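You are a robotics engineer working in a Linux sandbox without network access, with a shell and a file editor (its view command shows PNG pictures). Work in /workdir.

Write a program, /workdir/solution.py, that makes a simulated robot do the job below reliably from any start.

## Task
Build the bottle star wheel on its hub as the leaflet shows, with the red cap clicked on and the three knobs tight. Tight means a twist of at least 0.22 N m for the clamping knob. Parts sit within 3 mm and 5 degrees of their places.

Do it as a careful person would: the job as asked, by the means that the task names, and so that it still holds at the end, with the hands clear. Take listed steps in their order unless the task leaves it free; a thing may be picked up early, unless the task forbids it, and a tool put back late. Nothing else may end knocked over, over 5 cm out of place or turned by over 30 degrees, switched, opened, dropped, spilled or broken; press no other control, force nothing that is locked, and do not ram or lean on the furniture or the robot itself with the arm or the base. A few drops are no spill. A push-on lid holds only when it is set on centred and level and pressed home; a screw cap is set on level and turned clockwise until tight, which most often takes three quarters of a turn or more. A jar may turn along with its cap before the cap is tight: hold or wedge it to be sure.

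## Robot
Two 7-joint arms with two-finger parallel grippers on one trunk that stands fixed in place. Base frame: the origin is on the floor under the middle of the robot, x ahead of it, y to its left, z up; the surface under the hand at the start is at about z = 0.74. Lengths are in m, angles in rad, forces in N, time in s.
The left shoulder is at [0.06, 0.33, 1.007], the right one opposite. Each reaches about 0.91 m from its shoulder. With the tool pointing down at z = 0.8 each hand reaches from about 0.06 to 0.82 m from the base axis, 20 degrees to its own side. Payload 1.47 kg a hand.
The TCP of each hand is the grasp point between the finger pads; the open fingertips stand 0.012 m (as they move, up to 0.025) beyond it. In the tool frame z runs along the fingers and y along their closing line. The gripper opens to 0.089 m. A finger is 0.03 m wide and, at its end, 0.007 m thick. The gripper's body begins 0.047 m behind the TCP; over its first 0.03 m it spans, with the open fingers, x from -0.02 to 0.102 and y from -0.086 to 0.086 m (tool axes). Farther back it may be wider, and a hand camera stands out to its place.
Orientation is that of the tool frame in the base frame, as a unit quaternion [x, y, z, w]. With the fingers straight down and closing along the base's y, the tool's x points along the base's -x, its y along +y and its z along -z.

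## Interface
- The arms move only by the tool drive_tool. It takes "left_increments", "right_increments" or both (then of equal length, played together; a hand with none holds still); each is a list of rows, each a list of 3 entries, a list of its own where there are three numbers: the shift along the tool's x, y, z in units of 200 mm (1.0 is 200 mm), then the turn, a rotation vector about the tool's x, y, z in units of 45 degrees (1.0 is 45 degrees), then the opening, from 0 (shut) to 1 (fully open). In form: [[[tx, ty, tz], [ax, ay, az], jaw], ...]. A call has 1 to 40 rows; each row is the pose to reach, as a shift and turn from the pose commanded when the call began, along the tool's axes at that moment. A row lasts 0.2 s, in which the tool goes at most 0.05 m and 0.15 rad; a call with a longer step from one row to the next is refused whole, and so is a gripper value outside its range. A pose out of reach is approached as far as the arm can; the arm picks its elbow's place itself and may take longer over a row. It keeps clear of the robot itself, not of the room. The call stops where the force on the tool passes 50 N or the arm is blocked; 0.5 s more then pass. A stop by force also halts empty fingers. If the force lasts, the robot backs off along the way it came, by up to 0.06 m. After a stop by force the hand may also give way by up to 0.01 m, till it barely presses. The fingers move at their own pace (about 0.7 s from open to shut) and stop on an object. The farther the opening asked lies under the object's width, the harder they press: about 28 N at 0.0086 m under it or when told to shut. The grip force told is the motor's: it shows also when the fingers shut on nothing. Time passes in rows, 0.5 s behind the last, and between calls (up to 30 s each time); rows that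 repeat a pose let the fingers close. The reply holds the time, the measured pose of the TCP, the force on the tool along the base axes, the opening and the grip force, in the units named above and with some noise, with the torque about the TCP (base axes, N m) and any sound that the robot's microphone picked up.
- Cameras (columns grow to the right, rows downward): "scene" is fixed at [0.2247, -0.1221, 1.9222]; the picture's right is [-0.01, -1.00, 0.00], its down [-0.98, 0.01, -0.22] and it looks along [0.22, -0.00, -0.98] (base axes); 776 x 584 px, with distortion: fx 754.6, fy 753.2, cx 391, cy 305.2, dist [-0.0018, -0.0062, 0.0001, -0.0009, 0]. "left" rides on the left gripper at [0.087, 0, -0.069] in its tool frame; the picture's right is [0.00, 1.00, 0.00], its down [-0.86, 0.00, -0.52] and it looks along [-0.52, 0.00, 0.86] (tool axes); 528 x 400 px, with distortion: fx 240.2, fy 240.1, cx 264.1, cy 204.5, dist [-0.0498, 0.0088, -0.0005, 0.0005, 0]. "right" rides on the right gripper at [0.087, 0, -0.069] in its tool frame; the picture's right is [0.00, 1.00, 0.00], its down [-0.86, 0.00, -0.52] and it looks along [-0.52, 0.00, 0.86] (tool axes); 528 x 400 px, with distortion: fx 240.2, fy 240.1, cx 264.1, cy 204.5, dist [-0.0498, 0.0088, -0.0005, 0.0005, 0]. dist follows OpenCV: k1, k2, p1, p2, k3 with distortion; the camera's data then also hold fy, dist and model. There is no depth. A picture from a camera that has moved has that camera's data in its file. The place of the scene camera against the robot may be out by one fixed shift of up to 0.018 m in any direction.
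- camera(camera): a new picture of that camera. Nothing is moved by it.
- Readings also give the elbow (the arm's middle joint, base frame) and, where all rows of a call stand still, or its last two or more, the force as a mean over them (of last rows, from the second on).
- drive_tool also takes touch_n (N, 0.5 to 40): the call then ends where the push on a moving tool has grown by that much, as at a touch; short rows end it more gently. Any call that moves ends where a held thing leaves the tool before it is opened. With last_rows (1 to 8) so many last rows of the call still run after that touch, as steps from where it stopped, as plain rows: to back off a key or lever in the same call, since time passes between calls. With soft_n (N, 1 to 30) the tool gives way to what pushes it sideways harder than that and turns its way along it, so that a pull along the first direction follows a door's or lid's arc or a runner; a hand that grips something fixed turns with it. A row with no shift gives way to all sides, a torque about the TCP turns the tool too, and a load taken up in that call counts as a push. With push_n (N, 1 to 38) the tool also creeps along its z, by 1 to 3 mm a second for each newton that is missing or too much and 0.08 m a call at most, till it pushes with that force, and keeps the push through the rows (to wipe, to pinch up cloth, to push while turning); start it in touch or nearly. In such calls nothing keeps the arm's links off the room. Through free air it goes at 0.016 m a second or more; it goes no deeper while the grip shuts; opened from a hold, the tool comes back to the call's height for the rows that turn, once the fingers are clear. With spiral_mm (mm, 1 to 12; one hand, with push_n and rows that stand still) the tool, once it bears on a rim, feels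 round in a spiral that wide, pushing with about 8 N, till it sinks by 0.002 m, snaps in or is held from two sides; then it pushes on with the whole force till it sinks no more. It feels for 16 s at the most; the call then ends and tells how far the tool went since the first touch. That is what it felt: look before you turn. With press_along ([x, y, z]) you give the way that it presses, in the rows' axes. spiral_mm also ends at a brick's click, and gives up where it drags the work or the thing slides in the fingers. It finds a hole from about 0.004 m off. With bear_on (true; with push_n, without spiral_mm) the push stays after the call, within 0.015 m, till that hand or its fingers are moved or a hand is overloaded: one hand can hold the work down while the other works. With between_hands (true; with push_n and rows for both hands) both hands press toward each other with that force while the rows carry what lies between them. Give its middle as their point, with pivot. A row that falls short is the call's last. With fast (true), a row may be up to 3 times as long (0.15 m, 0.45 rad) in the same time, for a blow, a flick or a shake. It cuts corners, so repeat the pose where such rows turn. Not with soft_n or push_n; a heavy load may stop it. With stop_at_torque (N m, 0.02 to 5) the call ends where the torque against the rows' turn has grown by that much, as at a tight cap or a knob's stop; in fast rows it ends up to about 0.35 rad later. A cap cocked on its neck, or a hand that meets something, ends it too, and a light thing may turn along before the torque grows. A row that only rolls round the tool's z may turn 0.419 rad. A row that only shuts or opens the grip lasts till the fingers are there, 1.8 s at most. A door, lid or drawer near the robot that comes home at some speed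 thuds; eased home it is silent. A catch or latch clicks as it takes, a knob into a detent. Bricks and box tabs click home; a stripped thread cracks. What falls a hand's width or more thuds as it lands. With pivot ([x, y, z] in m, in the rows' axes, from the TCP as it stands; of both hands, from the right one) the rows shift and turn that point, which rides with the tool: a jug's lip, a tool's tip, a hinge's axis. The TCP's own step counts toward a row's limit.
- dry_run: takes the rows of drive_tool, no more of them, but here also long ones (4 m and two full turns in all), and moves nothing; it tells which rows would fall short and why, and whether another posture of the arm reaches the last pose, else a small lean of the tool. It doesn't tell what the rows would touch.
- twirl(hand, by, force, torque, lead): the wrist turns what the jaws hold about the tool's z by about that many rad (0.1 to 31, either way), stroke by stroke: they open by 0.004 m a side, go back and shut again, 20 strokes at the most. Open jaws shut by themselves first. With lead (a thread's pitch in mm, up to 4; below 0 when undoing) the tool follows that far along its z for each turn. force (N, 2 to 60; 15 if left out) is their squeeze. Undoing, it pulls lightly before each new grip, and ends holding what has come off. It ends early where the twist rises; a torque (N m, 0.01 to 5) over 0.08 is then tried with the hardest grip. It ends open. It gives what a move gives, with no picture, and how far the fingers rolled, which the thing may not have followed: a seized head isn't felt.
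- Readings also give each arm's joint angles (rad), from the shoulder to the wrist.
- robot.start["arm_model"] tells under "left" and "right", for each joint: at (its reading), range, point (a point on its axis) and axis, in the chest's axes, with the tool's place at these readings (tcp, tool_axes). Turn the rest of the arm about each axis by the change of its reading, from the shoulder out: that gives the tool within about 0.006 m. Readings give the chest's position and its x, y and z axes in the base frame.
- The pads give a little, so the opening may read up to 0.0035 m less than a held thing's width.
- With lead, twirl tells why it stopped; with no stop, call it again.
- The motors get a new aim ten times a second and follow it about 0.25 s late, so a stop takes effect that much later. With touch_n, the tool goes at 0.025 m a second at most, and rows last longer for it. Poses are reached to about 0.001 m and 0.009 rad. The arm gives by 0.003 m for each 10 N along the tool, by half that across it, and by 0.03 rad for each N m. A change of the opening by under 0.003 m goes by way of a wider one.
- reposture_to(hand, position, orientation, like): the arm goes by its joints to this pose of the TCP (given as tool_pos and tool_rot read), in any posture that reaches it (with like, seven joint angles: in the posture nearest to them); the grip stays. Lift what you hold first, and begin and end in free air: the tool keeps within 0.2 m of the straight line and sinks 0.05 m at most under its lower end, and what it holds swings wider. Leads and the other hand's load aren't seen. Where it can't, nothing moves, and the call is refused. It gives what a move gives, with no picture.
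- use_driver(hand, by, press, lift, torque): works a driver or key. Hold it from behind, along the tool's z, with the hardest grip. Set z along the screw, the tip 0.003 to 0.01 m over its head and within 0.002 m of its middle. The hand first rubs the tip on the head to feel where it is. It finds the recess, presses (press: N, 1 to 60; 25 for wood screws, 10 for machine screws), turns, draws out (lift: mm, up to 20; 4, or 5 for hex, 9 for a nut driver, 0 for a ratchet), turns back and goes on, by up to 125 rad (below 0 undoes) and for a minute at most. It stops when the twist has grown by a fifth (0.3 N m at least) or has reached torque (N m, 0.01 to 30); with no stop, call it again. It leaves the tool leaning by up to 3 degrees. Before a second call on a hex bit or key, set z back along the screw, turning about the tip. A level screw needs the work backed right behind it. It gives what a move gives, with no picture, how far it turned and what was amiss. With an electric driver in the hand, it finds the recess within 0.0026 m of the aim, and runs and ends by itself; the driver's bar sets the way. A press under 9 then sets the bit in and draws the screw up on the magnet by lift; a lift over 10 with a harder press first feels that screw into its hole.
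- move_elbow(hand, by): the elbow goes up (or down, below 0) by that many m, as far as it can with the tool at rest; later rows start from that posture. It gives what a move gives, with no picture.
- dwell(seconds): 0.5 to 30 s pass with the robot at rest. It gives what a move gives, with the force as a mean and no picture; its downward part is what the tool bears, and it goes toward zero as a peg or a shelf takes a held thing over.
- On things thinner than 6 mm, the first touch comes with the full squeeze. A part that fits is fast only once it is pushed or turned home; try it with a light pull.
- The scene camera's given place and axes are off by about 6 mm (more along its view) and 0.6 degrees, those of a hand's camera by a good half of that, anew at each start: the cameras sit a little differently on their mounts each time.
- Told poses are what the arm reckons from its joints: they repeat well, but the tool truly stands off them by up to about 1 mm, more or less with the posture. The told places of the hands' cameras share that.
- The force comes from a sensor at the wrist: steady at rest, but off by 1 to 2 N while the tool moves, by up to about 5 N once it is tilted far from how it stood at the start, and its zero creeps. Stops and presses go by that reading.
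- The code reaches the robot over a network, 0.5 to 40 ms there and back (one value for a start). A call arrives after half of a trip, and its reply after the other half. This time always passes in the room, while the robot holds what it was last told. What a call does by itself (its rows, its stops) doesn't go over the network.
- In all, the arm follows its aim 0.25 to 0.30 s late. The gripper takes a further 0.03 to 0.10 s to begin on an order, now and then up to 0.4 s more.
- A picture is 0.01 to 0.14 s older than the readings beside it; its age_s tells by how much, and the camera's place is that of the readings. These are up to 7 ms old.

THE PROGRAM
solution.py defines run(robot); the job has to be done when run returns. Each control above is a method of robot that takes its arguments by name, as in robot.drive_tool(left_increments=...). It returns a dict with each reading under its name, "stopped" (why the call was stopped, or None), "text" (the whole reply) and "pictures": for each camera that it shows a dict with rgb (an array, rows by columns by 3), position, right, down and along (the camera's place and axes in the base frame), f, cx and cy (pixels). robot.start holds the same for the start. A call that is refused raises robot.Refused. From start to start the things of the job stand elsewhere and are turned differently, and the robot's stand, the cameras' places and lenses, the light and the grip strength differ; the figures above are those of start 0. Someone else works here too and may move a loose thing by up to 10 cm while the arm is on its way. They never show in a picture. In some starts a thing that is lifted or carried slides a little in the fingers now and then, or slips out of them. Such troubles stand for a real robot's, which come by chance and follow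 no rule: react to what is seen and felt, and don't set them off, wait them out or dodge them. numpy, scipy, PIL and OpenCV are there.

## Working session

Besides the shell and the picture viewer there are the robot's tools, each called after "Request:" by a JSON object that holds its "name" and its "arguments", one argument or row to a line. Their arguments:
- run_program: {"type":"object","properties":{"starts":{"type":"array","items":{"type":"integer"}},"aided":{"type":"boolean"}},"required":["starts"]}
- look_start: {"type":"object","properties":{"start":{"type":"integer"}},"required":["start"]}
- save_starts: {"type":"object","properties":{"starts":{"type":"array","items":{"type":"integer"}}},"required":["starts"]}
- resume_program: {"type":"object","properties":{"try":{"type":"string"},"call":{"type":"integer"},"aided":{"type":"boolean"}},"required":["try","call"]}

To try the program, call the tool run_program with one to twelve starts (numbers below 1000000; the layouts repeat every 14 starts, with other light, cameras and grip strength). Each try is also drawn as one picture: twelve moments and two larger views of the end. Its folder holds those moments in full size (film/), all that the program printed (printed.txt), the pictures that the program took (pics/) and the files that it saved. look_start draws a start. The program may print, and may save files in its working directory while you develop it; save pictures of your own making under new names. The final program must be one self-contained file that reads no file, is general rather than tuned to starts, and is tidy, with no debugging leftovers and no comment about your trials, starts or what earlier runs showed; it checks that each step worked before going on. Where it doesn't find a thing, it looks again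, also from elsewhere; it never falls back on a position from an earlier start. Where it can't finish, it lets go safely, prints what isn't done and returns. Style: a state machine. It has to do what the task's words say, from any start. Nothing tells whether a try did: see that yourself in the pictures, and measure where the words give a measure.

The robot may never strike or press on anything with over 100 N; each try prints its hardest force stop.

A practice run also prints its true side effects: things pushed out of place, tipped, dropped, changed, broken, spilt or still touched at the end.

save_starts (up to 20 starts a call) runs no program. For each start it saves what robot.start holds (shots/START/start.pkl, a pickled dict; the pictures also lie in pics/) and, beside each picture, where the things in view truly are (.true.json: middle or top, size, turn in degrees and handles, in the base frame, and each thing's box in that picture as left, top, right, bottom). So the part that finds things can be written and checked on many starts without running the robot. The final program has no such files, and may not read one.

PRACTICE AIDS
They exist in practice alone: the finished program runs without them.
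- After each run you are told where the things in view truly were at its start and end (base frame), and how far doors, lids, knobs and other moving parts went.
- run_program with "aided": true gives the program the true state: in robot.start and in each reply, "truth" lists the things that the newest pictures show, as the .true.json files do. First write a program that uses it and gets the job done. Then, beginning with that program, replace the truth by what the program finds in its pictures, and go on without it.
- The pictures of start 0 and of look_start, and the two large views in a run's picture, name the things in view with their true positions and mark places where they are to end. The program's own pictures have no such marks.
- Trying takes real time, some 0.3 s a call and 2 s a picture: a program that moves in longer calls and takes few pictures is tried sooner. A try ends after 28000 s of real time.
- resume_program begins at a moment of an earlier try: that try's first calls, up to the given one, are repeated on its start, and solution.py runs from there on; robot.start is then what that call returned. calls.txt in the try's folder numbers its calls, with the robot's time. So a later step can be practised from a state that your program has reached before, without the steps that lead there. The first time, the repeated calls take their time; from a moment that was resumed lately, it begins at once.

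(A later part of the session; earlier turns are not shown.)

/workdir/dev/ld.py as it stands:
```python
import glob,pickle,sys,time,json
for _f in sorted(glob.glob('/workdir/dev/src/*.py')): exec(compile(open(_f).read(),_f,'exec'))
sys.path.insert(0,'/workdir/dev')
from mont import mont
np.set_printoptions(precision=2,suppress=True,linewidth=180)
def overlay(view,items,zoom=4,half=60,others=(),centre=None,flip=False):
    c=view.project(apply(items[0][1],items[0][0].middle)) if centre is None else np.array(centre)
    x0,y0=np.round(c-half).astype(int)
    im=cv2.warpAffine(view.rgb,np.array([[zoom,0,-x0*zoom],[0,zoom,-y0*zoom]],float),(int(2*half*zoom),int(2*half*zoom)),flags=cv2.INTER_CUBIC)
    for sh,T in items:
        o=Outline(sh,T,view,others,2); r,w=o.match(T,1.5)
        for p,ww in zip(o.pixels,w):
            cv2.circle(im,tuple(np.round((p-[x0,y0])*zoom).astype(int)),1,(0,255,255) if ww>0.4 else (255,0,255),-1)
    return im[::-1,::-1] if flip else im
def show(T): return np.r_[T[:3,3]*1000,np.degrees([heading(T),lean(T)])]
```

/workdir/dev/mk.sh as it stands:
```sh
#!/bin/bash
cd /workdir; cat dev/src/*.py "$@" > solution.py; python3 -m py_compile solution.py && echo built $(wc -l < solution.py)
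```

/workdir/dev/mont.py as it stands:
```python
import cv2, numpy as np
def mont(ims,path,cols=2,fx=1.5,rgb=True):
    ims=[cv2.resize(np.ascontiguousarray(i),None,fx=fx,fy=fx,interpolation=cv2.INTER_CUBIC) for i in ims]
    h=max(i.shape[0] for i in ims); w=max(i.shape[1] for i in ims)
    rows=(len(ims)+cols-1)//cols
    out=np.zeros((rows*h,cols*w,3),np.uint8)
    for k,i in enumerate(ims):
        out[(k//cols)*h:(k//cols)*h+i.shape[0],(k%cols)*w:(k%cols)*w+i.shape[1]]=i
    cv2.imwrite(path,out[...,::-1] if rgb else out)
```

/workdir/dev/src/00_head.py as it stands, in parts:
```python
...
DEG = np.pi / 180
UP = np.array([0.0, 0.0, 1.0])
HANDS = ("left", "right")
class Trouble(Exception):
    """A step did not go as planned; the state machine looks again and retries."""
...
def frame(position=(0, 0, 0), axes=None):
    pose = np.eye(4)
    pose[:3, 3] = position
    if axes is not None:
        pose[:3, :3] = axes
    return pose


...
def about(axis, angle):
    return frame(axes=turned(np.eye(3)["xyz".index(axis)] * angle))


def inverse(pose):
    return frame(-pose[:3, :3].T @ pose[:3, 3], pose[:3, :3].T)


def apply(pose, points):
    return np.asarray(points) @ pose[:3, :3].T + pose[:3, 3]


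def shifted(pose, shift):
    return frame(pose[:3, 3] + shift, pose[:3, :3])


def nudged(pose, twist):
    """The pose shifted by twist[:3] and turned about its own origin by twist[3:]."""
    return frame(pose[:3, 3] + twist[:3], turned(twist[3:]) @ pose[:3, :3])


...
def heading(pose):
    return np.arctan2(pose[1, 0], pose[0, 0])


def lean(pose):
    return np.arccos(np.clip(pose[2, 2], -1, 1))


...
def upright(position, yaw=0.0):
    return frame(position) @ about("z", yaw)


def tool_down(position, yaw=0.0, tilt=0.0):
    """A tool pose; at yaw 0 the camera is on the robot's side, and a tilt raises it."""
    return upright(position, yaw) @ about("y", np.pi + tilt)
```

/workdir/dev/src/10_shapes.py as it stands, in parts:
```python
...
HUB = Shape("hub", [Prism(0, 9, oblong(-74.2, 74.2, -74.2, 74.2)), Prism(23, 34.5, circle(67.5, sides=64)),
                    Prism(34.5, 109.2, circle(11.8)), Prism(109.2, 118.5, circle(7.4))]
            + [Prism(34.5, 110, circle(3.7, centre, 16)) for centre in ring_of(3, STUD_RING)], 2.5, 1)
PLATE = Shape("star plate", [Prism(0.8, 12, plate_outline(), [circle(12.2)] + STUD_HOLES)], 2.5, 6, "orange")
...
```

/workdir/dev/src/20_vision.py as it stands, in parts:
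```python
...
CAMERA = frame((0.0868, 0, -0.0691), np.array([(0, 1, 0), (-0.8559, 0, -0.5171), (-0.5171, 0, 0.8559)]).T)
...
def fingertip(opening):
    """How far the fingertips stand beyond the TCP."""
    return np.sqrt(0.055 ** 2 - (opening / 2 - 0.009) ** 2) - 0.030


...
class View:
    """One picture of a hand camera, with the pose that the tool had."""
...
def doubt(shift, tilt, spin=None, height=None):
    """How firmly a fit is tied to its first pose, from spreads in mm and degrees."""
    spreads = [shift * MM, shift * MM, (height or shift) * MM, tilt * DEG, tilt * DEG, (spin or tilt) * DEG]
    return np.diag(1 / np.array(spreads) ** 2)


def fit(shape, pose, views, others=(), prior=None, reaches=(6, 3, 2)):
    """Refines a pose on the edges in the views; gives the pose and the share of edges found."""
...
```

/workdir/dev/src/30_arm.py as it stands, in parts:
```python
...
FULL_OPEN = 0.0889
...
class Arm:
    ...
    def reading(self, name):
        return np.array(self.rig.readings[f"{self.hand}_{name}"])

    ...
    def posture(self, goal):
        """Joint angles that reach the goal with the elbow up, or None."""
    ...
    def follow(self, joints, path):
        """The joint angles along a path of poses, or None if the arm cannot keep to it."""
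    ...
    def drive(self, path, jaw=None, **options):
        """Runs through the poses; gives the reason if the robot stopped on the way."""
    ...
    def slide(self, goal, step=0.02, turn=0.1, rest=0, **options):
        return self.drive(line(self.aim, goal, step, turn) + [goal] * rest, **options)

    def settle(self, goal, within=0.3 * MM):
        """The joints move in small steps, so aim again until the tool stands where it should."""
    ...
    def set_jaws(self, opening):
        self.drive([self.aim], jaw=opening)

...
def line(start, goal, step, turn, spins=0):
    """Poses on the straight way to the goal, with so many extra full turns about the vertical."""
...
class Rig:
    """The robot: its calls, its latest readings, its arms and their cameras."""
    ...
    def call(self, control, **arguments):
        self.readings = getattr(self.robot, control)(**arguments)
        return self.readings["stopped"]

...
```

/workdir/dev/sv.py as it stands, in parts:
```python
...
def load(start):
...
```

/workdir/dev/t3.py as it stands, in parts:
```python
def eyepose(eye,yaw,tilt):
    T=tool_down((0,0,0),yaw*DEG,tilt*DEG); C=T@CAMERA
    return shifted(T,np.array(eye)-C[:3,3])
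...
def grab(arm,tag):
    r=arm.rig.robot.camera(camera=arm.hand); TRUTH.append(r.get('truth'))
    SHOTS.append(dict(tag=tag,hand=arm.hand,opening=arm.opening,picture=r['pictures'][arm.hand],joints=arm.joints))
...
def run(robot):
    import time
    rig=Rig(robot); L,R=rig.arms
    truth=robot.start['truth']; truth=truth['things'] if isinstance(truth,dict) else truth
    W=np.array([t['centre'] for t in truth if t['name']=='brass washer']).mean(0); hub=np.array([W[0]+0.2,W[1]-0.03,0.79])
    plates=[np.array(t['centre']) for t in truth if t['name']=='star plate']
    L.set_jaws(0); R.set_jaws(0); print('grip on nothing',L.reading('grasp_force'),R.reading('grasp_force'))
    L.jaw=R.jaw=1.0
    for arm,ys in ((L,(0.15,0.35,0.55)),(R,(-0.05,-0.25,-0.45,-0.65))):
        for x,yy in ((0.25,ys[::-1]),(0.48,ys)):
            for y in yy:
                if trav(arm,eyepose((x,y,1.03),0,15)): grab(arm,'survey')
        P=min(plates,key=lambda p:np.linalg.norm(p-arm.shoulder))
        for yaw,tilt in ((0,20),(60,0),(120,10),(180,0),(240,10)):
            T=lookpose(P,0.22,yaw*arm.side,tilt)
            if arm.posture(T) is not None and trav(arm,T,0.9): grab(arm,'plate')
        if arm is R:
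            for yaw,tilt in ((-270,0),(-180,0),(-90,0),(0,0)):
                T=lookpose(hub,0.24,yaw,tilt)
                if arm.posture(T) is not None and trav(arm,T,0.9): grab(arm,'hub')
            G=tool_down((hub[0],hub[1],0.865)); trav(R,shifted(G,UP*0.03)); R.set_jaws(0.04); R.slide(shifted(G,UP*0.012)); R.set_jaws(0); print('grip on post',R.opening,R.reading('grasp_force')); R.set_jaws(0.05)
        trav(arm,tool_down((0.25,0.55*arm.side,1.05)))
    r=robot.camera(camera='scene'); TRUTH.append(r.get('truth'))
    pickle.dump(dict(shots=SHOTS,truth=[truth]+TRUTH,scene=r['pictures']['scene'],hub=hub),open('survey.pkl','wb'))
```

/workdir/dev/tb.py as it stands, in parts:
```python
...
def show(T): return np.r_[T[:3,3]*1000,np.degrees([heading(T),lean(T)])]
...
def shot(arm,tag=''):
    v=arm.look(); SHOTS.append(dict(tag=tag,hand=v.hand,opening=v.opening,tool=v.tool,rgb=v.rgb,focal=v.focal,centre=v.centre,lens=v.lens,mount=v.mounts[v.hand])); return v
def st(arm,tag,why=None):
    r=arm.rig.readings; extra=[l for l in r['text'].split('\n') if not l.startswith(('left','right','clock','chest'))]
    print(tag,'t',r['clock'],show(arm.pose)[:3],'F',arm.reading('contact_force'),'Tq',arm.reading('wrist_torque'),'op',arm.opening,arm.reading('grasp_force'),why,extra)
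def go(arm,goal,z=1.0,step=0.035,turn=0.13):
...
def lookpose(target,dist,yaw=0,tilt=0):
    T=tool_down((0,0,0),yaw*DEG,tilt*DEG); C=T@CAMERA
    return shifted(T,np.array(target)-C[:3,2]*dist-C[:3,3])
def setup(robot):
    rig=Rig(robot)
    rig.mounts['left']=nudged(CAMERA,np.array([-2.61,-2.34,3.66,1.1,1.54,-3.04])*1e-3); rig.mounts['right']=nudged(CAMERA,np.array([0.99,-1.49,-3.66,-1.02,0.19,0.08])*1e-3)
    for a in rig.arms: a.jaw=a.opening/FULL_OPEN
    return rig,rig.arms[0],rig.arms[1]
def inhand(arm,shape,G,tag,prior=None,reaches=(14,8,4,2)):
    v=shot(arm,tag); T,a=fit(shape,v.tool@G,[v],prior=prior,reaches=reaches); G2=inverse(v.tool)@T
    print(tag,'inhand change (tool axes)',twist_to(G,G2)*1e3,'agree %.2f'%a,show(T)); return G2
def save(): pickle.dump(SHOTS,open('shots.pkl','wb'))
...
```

```bash
cd /workdir; python3 - <<'EOF'
s=open('dev/tb.py').read()
s=s[:s.index('def setup')]+'''MOUNTS={0:([-2.61,-2.34,3.66,1.1,1.54,-3.04],[0.99,-1.49,-3.66,-1.02,0.19,0.08]),14:([-0.13,-2.48,-1.72,2.22,-0.03,2.45],[5.14,4.44,0.4,-3.22,1.26,0.53])}
def setup(robot,start=0):
    rig=Rig(robot)
    for h,m in zip(HANDS,MOUNTS[start]): rig.mounts[h]=nudged(CAMERA,np.array(m)*1e-3)
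    for a in rig.arms: a.jaw=a.opening/FULL_OPEN
    return rig,rig.arms[0],rig.arms[1]
def trav(arm,goal,z=0.93,step=0.045,turn=0.14):
    a=arm.aim; up=shifted(a,UP*max(0,z-a[2,3])); ov=shifted(goal,UP*max(0,z-goal[2,3]))
    for spins in (0,1,-1):
        p=(line(a,up,step,turn) if a[2,3]<z else [])+line(up,ov,step,turn,spins)+(line(ov,goal,step,turn) if goal[2,3]<z else [])
        if arm.follow(arm.joints,p) is not None:
            w=arm.drive(p+[goal])
            if w: st(arm,'trav',w); raise Trouble(w)
            return True
    q=arm.posture(ov)
    if q is None: print('unreachable',arm.hand,show(goal)); raise Trouble('unreachable')
    print('reposture',arm.hand,show(goal),arm.joints,q)
    arm.slide(up,step)
    arm.rig.call('reposture_to',hand=arm.hand,position=ov[:3,3].tolist(),orientation=Rotation.from_matrix(ov[:3,:3]).as_quat().tolist(),like=q.tolist()); arm.aim=arm.pose
    print('  got',arm.joints); arm.slide(goal,0.04,rest=1); return True
'''+s[s.index('def inhand'):]
s=s.replace("""extra=[l for l in r['text'].split('\\n') if not l.startswith(('left','right','clock','chest'))]""","""extra=[l[:150] for l in r['text'].split('\\n') if not l.startswith(('left','right','clock','chest','stop'))]; why=why and why[:70]""")
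open('dev/tb.py','w').write(s)
EOF
cat > dev/t4.py <<'EOF'
HINGE=frame((0.103,0,0.006))
def drooped(theta): return HINGE@about('y',-theta)@inverse(HINGE)
def find_droop(arm,H0,tag,thetas):
    v=shot(arm,tag); best=None
    for th in thetas:
        T,a=fit(PLATE,v.tool@H0@drooped(th*DEG),[v],prior=doubt(3,8),reaches=(10,5,2))
        if best is None or a>best[1]: best=T,a
    T,a=best; H=inverse(v.tool)@T
    print(tag,'droop %.1f'%(lean(T)/DEG),'agree %.2f'%a,'hinge moved',(apply(H,HINGE[:3,3])-apply(H0,HINGE[:3,3]))*1e3,'op',arm.opening,'Fz',arm.reading('contact_force')[2])
    return H,T
def do_plate(arm,A,hub,psi,seat,r=0.111,deep=0.0,ask=0):
    H0=inverse(frame((r,0,fingertip(0.028)-deep))@about('y',np.pi))
    G=A@inverse(H0)
    trav(arm,shifted(G,UP*0.06)); arm.set_jaws(0.05); arm.settle(shifted(G,UP*0.02))
    w=arm.slide(G,0.005,touch_n=6); arm.set_jaws(ask); st(arm,'grip',w)
    find_droop(arm,H0,'gripped',[0])
    top=upright((G[0,3],G[1,3],1.09),heading(G)+np.pi)@about('y',np.pi)
    w=arm.slide(top,0.012,rest=2); H,T=find_droop(arm,H0,'lifted',range(0,100,12))
    L=hub@upright((0,0,0.112),psi*DEG)
    def at(th):
        s=0.042+0.025*np.sin(th); c=np.array([-0.042,0,0])+about('y',-th)[:3,:3]@np.array([0.103+s,0,0.006])
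        return L@frame(c-HINGE[:3,3])@inverse(H0)
    th0=min(lean(T)+15*DEG,80*DEG)
    trav(arm,shifted(at(th0),UP*0.02),1.09,0.02,0.07); H,T=find_droop(arm,H0,'over',range(0,100,12))
    w=arm.drive([at(t) for t in np.linspace(th0,14*DEG,int(th0/DEG/3))],touch_n=8); st(arm,'14deg',w); H,T=find_droop(arm,H0,'14deg',[14])
    w=arm.drive([at(t) for t in np.linspace(14*DEG,0,8)],touch_n=8); st(arm,'level',w)
    for k in range(3):
        H,T=find_droop(arm,H0,'level',[0]); print('   plate in hub frame',show(inverse(L)@T))
        E=inverse(L)@T; fix=L@inverse(upright((E[0,3],E[1,3],0),heading(E)))@inverse(L)
        if np.linalg.norm(E[:2,3])<0.0004 and abs(heading(E))<0.3*DEG: break
        arm.settle(fix@arm.pose)
    w=arm.slide(shifted(arm.aim,UP*(seat-0.112+0.002)),0.003,touch_n=5); st(arm,'insert',w)
    H,T=find_droop(arm,H0,'in',[0]); print('   plate in hub frame',show(inverse(hub)@T))
    arm.set_jaws(0.05); arm.slide(shifted(arm.aim,UP*0.1)); v=shot(arm,'after'); T,a=fit(PLATE,hub@frame((0,0,seat)),[v],[(HUB,hub)]); print('after',show(inverse(hub)@T),a)
def run(robot):
    rig,L,R=setup(robot,14)
    hub=upright((0.53075,-0.1494,0.7395))
    P2=np.array([[-0.0581, -0.9983, -0.0026, 0.5639], [0.9913, -0.0574, -0.1185, -0.5146], [0.1182, -0.0095, 0.9929, 0.7526], [0.0, 0.0, 0.0, 1.0]])
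    P2[:3,:3]=Rotation.from_matrix(P2[:3,:3]).as_matrix()
    try:
        trav(L,tool_down((0.3,0.45,1.1),90*DEG))
        do_plate(R,P2@about('z',60*DEG),hub,-60,0.035)
    finally: save()
EOF
dev/mk.sh dev/tb.py dev/t4.py
```

```text
built 756
```

Request:
{"name": "run_program", "arguments": {
  "starts": [14]
}}

```text
start 14: the program ran to its end; ended at 65 s after 37 calls; force stops 0; side effects: none; picture: runs/012_start14/film.png
truly, at the start (base frame, m): star plate middle [0.575, 0.12, 0.764], turned -82.0 degrees; star plate middle [0.563, -0.515, 0.759], turned 3.0 degrees; pocket pad middle [0.294, 0.261, 0.775], turned 25.0 degrees; pocket pad middle [0.412, 0.122, 0.775], turned 61.0 degrees; pocket pad middle [0.662, -0.117, 0.775], turned -179.0 degrees; pocket pad middle [0.379, 0.335, 0.775], turned -129.0 degrees; pocket pad middle [0.534, 0.349, 0.775], turned 40.0 degrees; pocket pad middle [0.338, 0.136, 0.764], turned -10.0 degrees; spacer middle [0.412, -0.121, 0.755], turned 177.0 degrees; brass washer middle [0.33, -0.067, 0.759], turned -90.0 degrees; spacer middle [0.433, -0.279, 0.755], turned 146.0 degrees; brass washer middle [0.33, -0.12, 0.759], turned -90.0 degrees; spacer middle [0.42, -0.042, 0.755], turned -51.0 degrees; brass washer middle [0.33, -0.173, 0.759], turned -90.0 degrees; clamp disc middle [0.408, -0.548, 0.75], turned -76.0 degrees; clamping knob middle [0.638, -0.048, 0.76], turned -178.0 degrees
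truly, at the end (base frame, m): star plate middle [0.575, 0.12, 0.764], turned -82.0 degrees; star plate middle [0.547, -0.568, 0.755], turned 2.0 degrees; pocket pad middle [0.294, 0.261, 0.775], turned 25.0 degrees; pocket pad middle [0.412, 0.122, 0.775], turned 61.0 degrees; pocket pad middle [0.662, -0.117, 0.775], turned -179.0 degrees; pocket pad middle [0.379, 0.335, 0.775], turned -129.0 degrees; pocket pad middle [0.534, 0.349, 0.775], turned 40.0 degrees; pocket pad middle [0.338, 0.136, 0.764], turned -10.0 degrees; spacer middle [0.412, -0.121, 0.755], turned 177.0 degrees; brass washer middle [0.33, -0.067, 0.759], turned -90.0 degrees; spacer middle [0.433, -0.279, 0.755], turned 146.0 degrees; brass washer middle [0.33, -0.12, 0.759], turned -90.0 degrees; spacer middle [0.42, -0.042, 0.755], turned -51.0 degrees; brass washer middle [0.33, -0.173, 0.759], turned -90.0 degrees; clamp disc middle [0.408, -0.548, 0.75], turned -76.0 degrees; clamping knob middle [0.638, -0.048, 0.76], turned -178.0 degrees
grip t 18.8 [ 464.6 -467.8  783.4] F [-0.1  0.   0.1] Tq [0. 0. 0.] op 0.0 14.8 None []
gripped droop 7.0 agree 0.07 hinge moved [0.37 0.57 3.64] op 0.0 Fz 0.1
lifted droop 98.1 agree 0.06 hinge moved [ 2.15 -1.93 -1.83] op 0.0 Fz 0.0
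over droop 97.1 agree 0.09 hinge moved [ 5.73 -0.13 -7.01] op 0.0 Fz 0.0
14deg t 42.9 [ 586.7 -246.2  912.5] F [0.1 0.  0. ] Tq [-0.01  0.02  0.  ] op 0.0 15.4 None []
14deg droop 23.3 agree 0.05 hinge moved [  5.44   0.49 -14.07] op 0.0 Fz 0.0
level t 45.2 [ 586.3 -245.9  876.3] F [ 0.5 -0.3  0.1] Tq [0.04 0.07 0.  ] op 0.0 14.8 None []
level droop 1.6 agree 0.03 hinge moved [0.51 1.29 3.1 ] op 0.0 Fz 0.1
   plate in hub frame [-0.28 -0.37 -0.54  0.83  1.61]
level droop 0.9 agree 0.04 hinge moved [0.9  0.71 0.45] op 0.0 Fz 0.2
   plate in hub frame [-0.45  0.21  0.88 -0.35  0.92]
level droop 11.1 agree 0.02 hinge moved [  1.92   1.18 -16.83] op 0.0 Fz 0.2
   plate in hub frame [ 2.47  0.67 -1.72  0.1  11.12]
insert t 61.6 [ 583.8 -246.1  802.1] F [0.  0.  0.3] Tq [-0.01  0.01  0.  ] op 0.0 15.1 None []
in droop 4.4 agree 0.07 hinge moved [-1.38  1.05 -4.32] op 0.0 Fz 0.3
   plate in hub frame [  0.93  -1.22  34.61 -60.6    4.43]
after [ 0.93 -0.41 27.06  0.38  3.23] 0.08330724734234493
```

View /workdir/runs/012_start14/film.png

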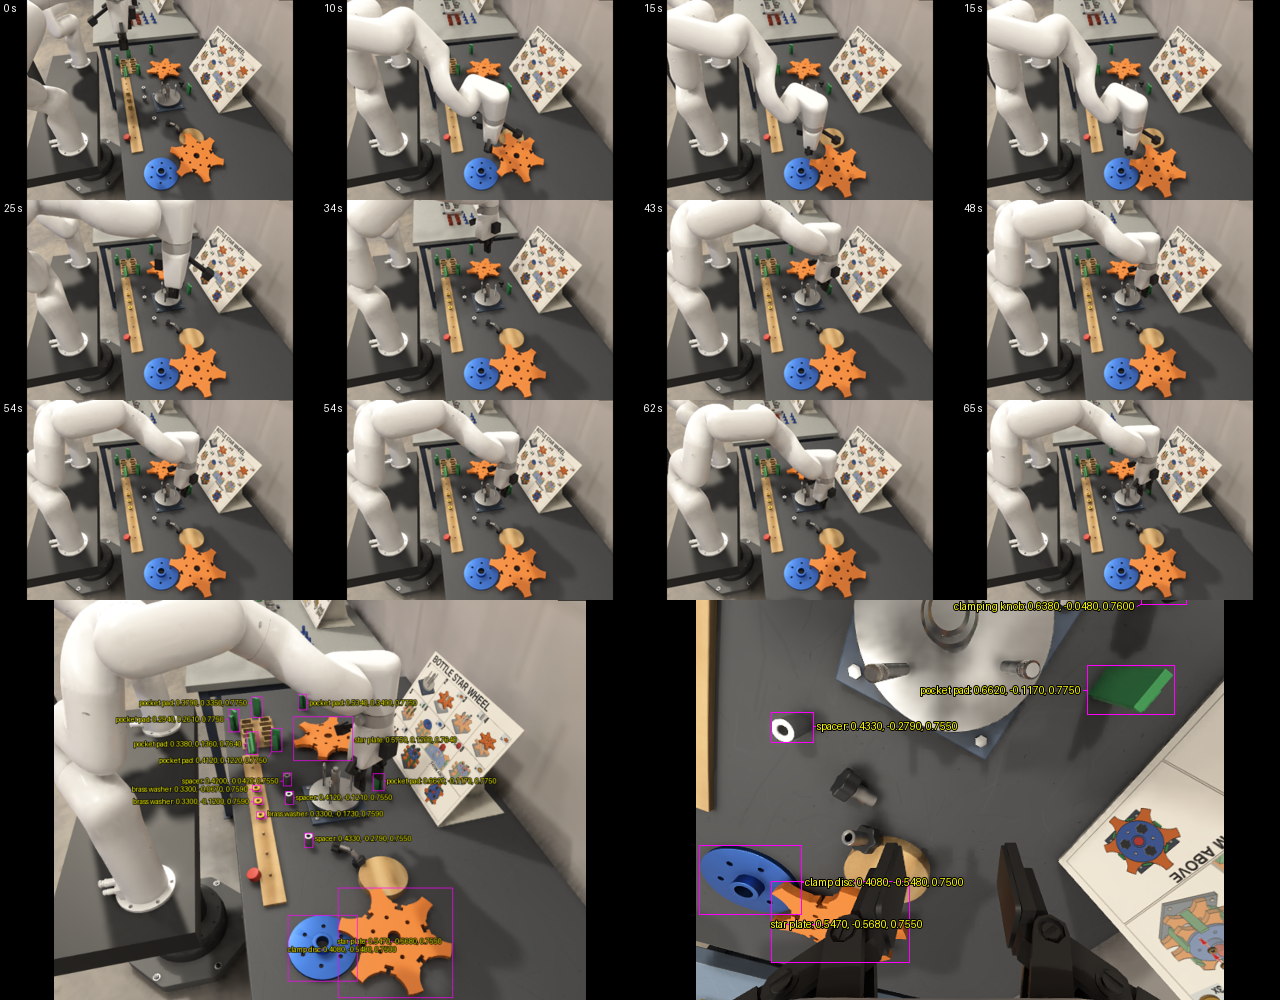

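```bash
cd /workdir; head -12 runs/012_start14/calls.txt; ls runs/012_start14/film
```

```text
1 3.2 s drive_tool
2 9.6 s drive_tool
3 10.8 s drive_tool
4 12.4 s drive_tool
5 13.3 s drive_tool
6 14.3 s drive_tool
7 15.3 s drive_tool
8 16.2 s drive_tool
9 17.6 s drive_tool
10 18.8 s drive_tool
11 18.8 s camera
12 25.0 s drive_tool
00_0s.png
01_10s.png
02_15s.png
03_15s.png
04_25s.png
05_34s.png
06_43s.png
07_48s.png
08_54s.png
09_54s.png
10_62s.png
11_65s.png
```

```bash
cd /workdir
python3 - <<'EOF'
s=open('dev/t4.py').read()
s=s[:s.index('def run')]+'''def run(robot):
    import time; t0=time.time()
    rig,L,R=setup(robot,14)
    hub=upright((0.53075,-0.1494,0.7395))
    try:
        vs=[]
        for yaw in (-200,-120):
            trav(R,lookpose((0.547,-0.568,0.755),0.22,yaw,10),0.9); vs.append(shot(R))
        P2,a=fit(PLATE,upright((0.547,-0.568,0.749),92*DEG),vs,reaches=(14,8,4,2)); print(show(P2),a)
        do_plate(R,P2,hub,-60,0.035)
    finally: save(); print('real',time.time()-t0,time.process_time())
'''
s=s.replace("st(arm,'grip',w)","st(arm,'grip',w); assert arm.opening>0.02")
s=s.replace("G=A@inverse(H0)\n","G=A@inverse(H0); print('G',show(G))\n")
open('dev/t4.py','w').write(s)
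EOF
dev/mk.sh dev/tb.py dev/t4.py
```

```text
built 758
```

Request:
{"name": "resume_program", "arguments": {
  "try": "runs/012_start14",
  "call": 7
}}

```text
start 14: the program ran to its end; ended at 81 s after 41 calls; force stops 0; side effects: none; picture: runs/013_start14/film.png
truly, at the start (base frame, m): star plate middle [0.575, 0.12, 0.764], turned -82.0 degrees; star plate middle [0.563, -0.515, 0.759], turned 3.0 degrees; pocket pad middle [0.294, 0.261, 0.775], turned 25.0 degrees; pocket pad middle [0.412, 0.122, 0.775], turned 61.0 degrees; pocket pad middle [0.662, -0.117, 0.775], turned -179.0 degrees; pocket pad middle [0.379, 0.335, 0.775], turned -129.0 degrees; pocket pad middle [0.534, 0.349, 0.775], turned 40.0 degrees; pocket pad middle [0.338, 0.136, 0.764], turned -10.0 degrees; spacer middle [0.412, -0.121, 0.755], turned 177.0 degrees; brass washer middle [0.33, -0.067, 0.759], turned -90.0 degrees; spacer middle [0.433, -0.279, 0.755], turned 146.0 degrees; brass washer middle [0.33, -0.12, 0.759], turned -90.0 degrees; spacer middle [0.42, -0.042, 0.755], turned -51.0 degrees; brass washer middle [0.33, -0.173, 0.759], turned -90.0 degrees; clamp disc middle [0.408, -0.548, 0.75], turned -76.0 degrees; clamping knob middle [0.638, -0.048, 0.76], turned -178.0 degrees
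truly, at the end (base frame, m): star plate middle [0.575, 0.12, 0.764], turned -82.0 degrees; star plate middle [0.53, -0.15, 0.781], turned -150.0 degrees; pocket pad middle [0.294, 0.261, 0.775], turned 25.0 degrees; pocket pad middle [0.412, 0.122, 0.775], turned 61.0 degrees; pocket pad middle [0.662, -0.117, 0.775], turned -179.0 degrees; pocket pad middle [0.379, 0.335, 0.775], turned -129.0 degrees; pocket pad middle [0.534, 0.349, 0.775], turned 40.0 degrees; pocket pad middle [0.338, 0.136, 0.764], turned -10.0 degrees; spacer middle [0.412, -0.121, 0.755], turned 177.0 degrees; brass washer middle [0.33, -0.067, 0.759], turned -90.0 degrees; spacer middle [0.433, -0.279, 0.755], turned 146.0 degrees; brass washer middle [0.33, -0.12, 0.759], turned -90.0 degrees; spacer middle [0.42, -0.042, 0.755], turned -51.0 degrees; brass washer middle [0.33, -0.173, 0.759], turned -90.0 degrees; clamp disc middle [0.408, -0.548, 0.75], turned -76.0 degrees; clamping knob middle [0.638, -0.048, 0.76], turned -178.0 degrees
[ 548.62 -567.65  749.37   92.43    5.39] 0.8343721998202908
G [ 542.8  -459.14  782.92  -87.57  174.61]
grip t 31.2 [ 542.7 -459.   784. ] F [-1.4  0.2  2.7] Tq [-0.02  0.    0.02] op 0.028 21.1 None []
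gripped droop 5.4 agree 0.65 hinge moved [-0.06  0.07  1.72] op 0.028 Fz 2.7
lifted droop 56.4 agree 0.23 hinge moved [-8.5  -0.04 13.44] op 0.028 Fz -2.5
over droop 65.2 agree 0.24 hinge moved [-8.82 -0.52 10.65] op 0.028 Fz -2.2
14deg t 58.3 [ 585.  -244.2  911.4] F [-0.8  2.8 -1.2] Tq [ 0.06  0.04 -0.07] op 0.028 20.2 None []
14deg droop 13.6 agree 0.71 hinge moved [2.74 0.06 7.02] op 0.028 Fz -1.2
level t 60.5 [ 587.6 -248.2  876.1] F [ 1.7 -3.3 -0.4] Tq [ 0.01 -0.03  0.  ] op 0.028 21.2 None []
level droop 4.9 agree 0.17 hinge moved [ 2.48 -0.57  6.86] op 0.028 Fz -0.4
   plate in hub frame [ 0.59 -0.03  0.86 -0.52  4.9 ]
level droop 4.9 agree 0.16 hinge moved [2.61 0.07 6.71] op 0.028 Fz -0.9
   plate in hub frame [ 0.54 -0.74 -0.76  0.26  4.92]
level droop 4.9 agree 0.19 hinge moved [ 2.75 -0.19  6.57] op 0.028 Fz -0.2
   plate in hub frame [ 0.31 -0.63 -0.85  0.1   4.85]
insert t 77.5 [ 587.7 -248.   858.3] F [-1.5 -1.7 -0.7] Tq [-0.08 -0.05 -0.04] op 0.028 21.2 stopped in row 8 (right hand): the force on the tool changed by as muc []
in droop 2.5 agree 0.16 hinge moved [ 2.24 -0.03  0.51] op 0.028 Fz -0.7
   plate in hub frame [  0.74  -0.78  92.7  -60.22   2.46]
after [-0.17 -0.41 35.05 -0.22  0.21] 0.8166112761112699
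real 83.90830898284912 1.428227229
```

```bash
cd /workdir; cat >> dev/ld.py <<'EOF'
def shots(run):
    out=[]
    for s in pickle.load(open(glob.glob(f'/workdir/runs/{run}*/shots.pkl')[0],'rb')):
        C=s['tool']@CAMERA
        v=View(dict(right=C[:3,0],down=C[:3,1],along=C[:3,2],position=C[:3,3],f=s['focal'][0],fy=s['focal'][1],cx=s['centre'][0],cy=s['centre'][1],dist=s['lens'],rgb=s['rgb']),s['hand'],s['opening'],{s['hand']:s['mount']})
        v.tag=s['tag']; out.append(v)
    return out
EOF
python3 - <<'EOF'
exec(open('/workdir/dev/ld.py').read())
V=shots('013'); print([v.tag for v in V])
mont([v.rgb[::-1,::-1] for v in V[2:]],'view/a.png',3,1.1)
EOF
```

```text
['', '', 'gripped', 'lifted', 'over', '14deg', 'level', 'level', 'level', 'in', 'after']
```

View /workdir/view/a.png

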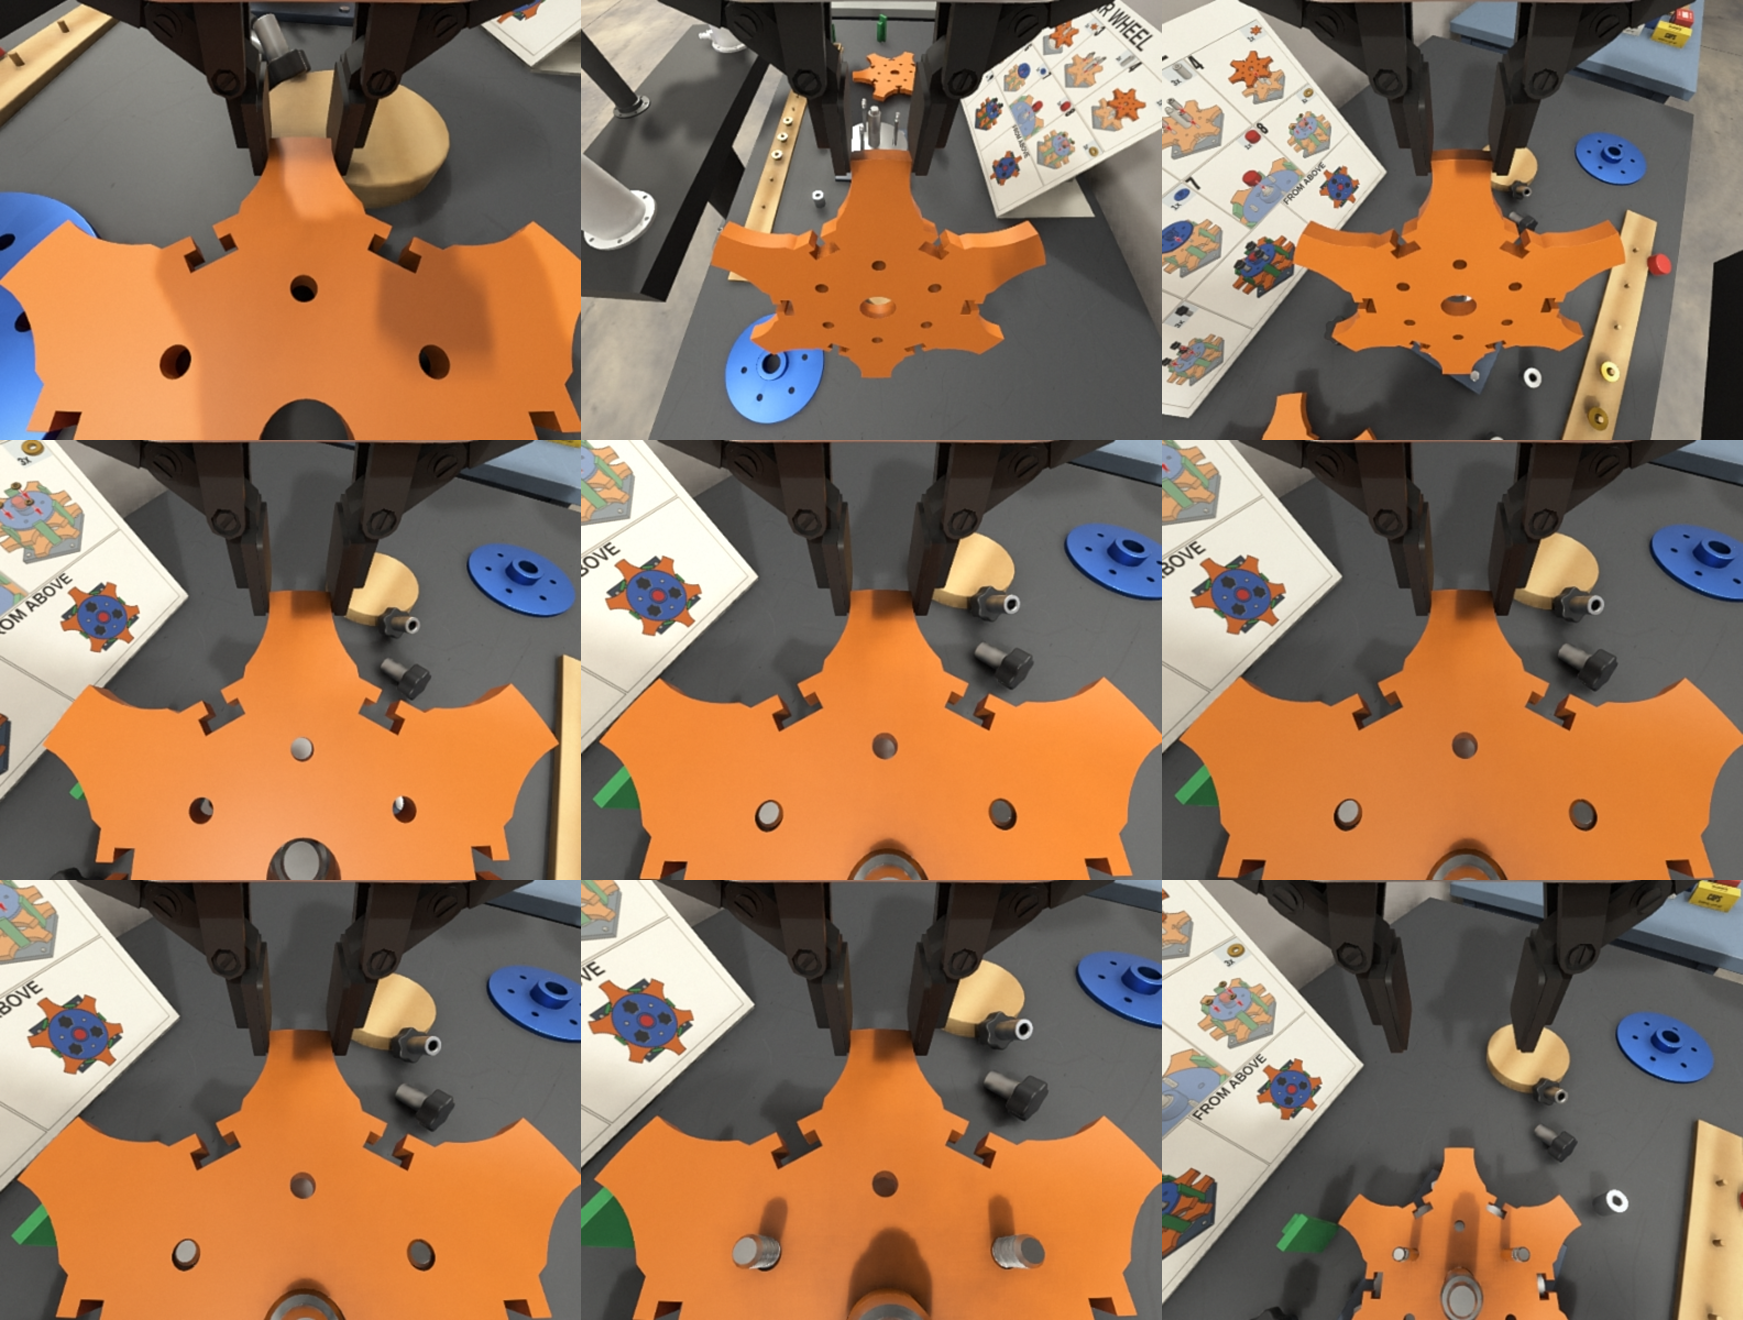

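```bash
cd /workdir
python3 - <<'EOF'
s=open('dev/t3.py').read()
a=s.index('def trav'); b=s.index('def run')
s=s[:a]+s[b:]
s=s.replace('''    L.set_jaws(0); R.set_jaws(0); print('grip on nothing',L.reading('grasp_force'),R.reading('grasp_force'))
''','    t0=time.time()\n')
a=s.index('    for arm,ys in'); b=s.index('        P=min(')
s=s[:a]+'''    for arm,ys in ((L,(0.06,0.17,0.28,0.39,0.50)),(R,(-0.05,-0.16,-0.27,-0.38,-0.49,-0.60,-0.71))):
        for y in ys:
            x=0.40 if round((y-0.06)/0.11)%2==0 else 0.56
            trav(arm,eyepose((x,y,1.03),90*arm.side,25)); grab(arm,'survey')
'''+s[b:]
s=s.replace("((0,20),(60,0),(120,10),(180,0),(240,10))","((30,15),(100,0),(170,10),(240,0))")
s=s.replace("((-270,0),(-180,0),(-90,0),(0,0))","((-240,0),(-130,0),(-20,0))")
s=s.replace("G=tool_down((hub[0],hub[1],0.865))","G=tool_down((hub[0],hub[1],0.865),-20*DEG)")
s=s.replace("trav(arm,tool_down((0.25,0.55*arm.side,1.05)))","trav(arm,tool_down((0.3,0.55*arm.side,1.05),120*DEG*arm.side))")
s=s.replace("    pickle.dump(dict(shots","    print('real',time.time()-t0)\n    pickle.dump(dict(shots")
open('dev/t3.py','w').write(s)
EOF
dev/mk.sh dev/tb.py dev/t3.py
```

```text
built 745
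```

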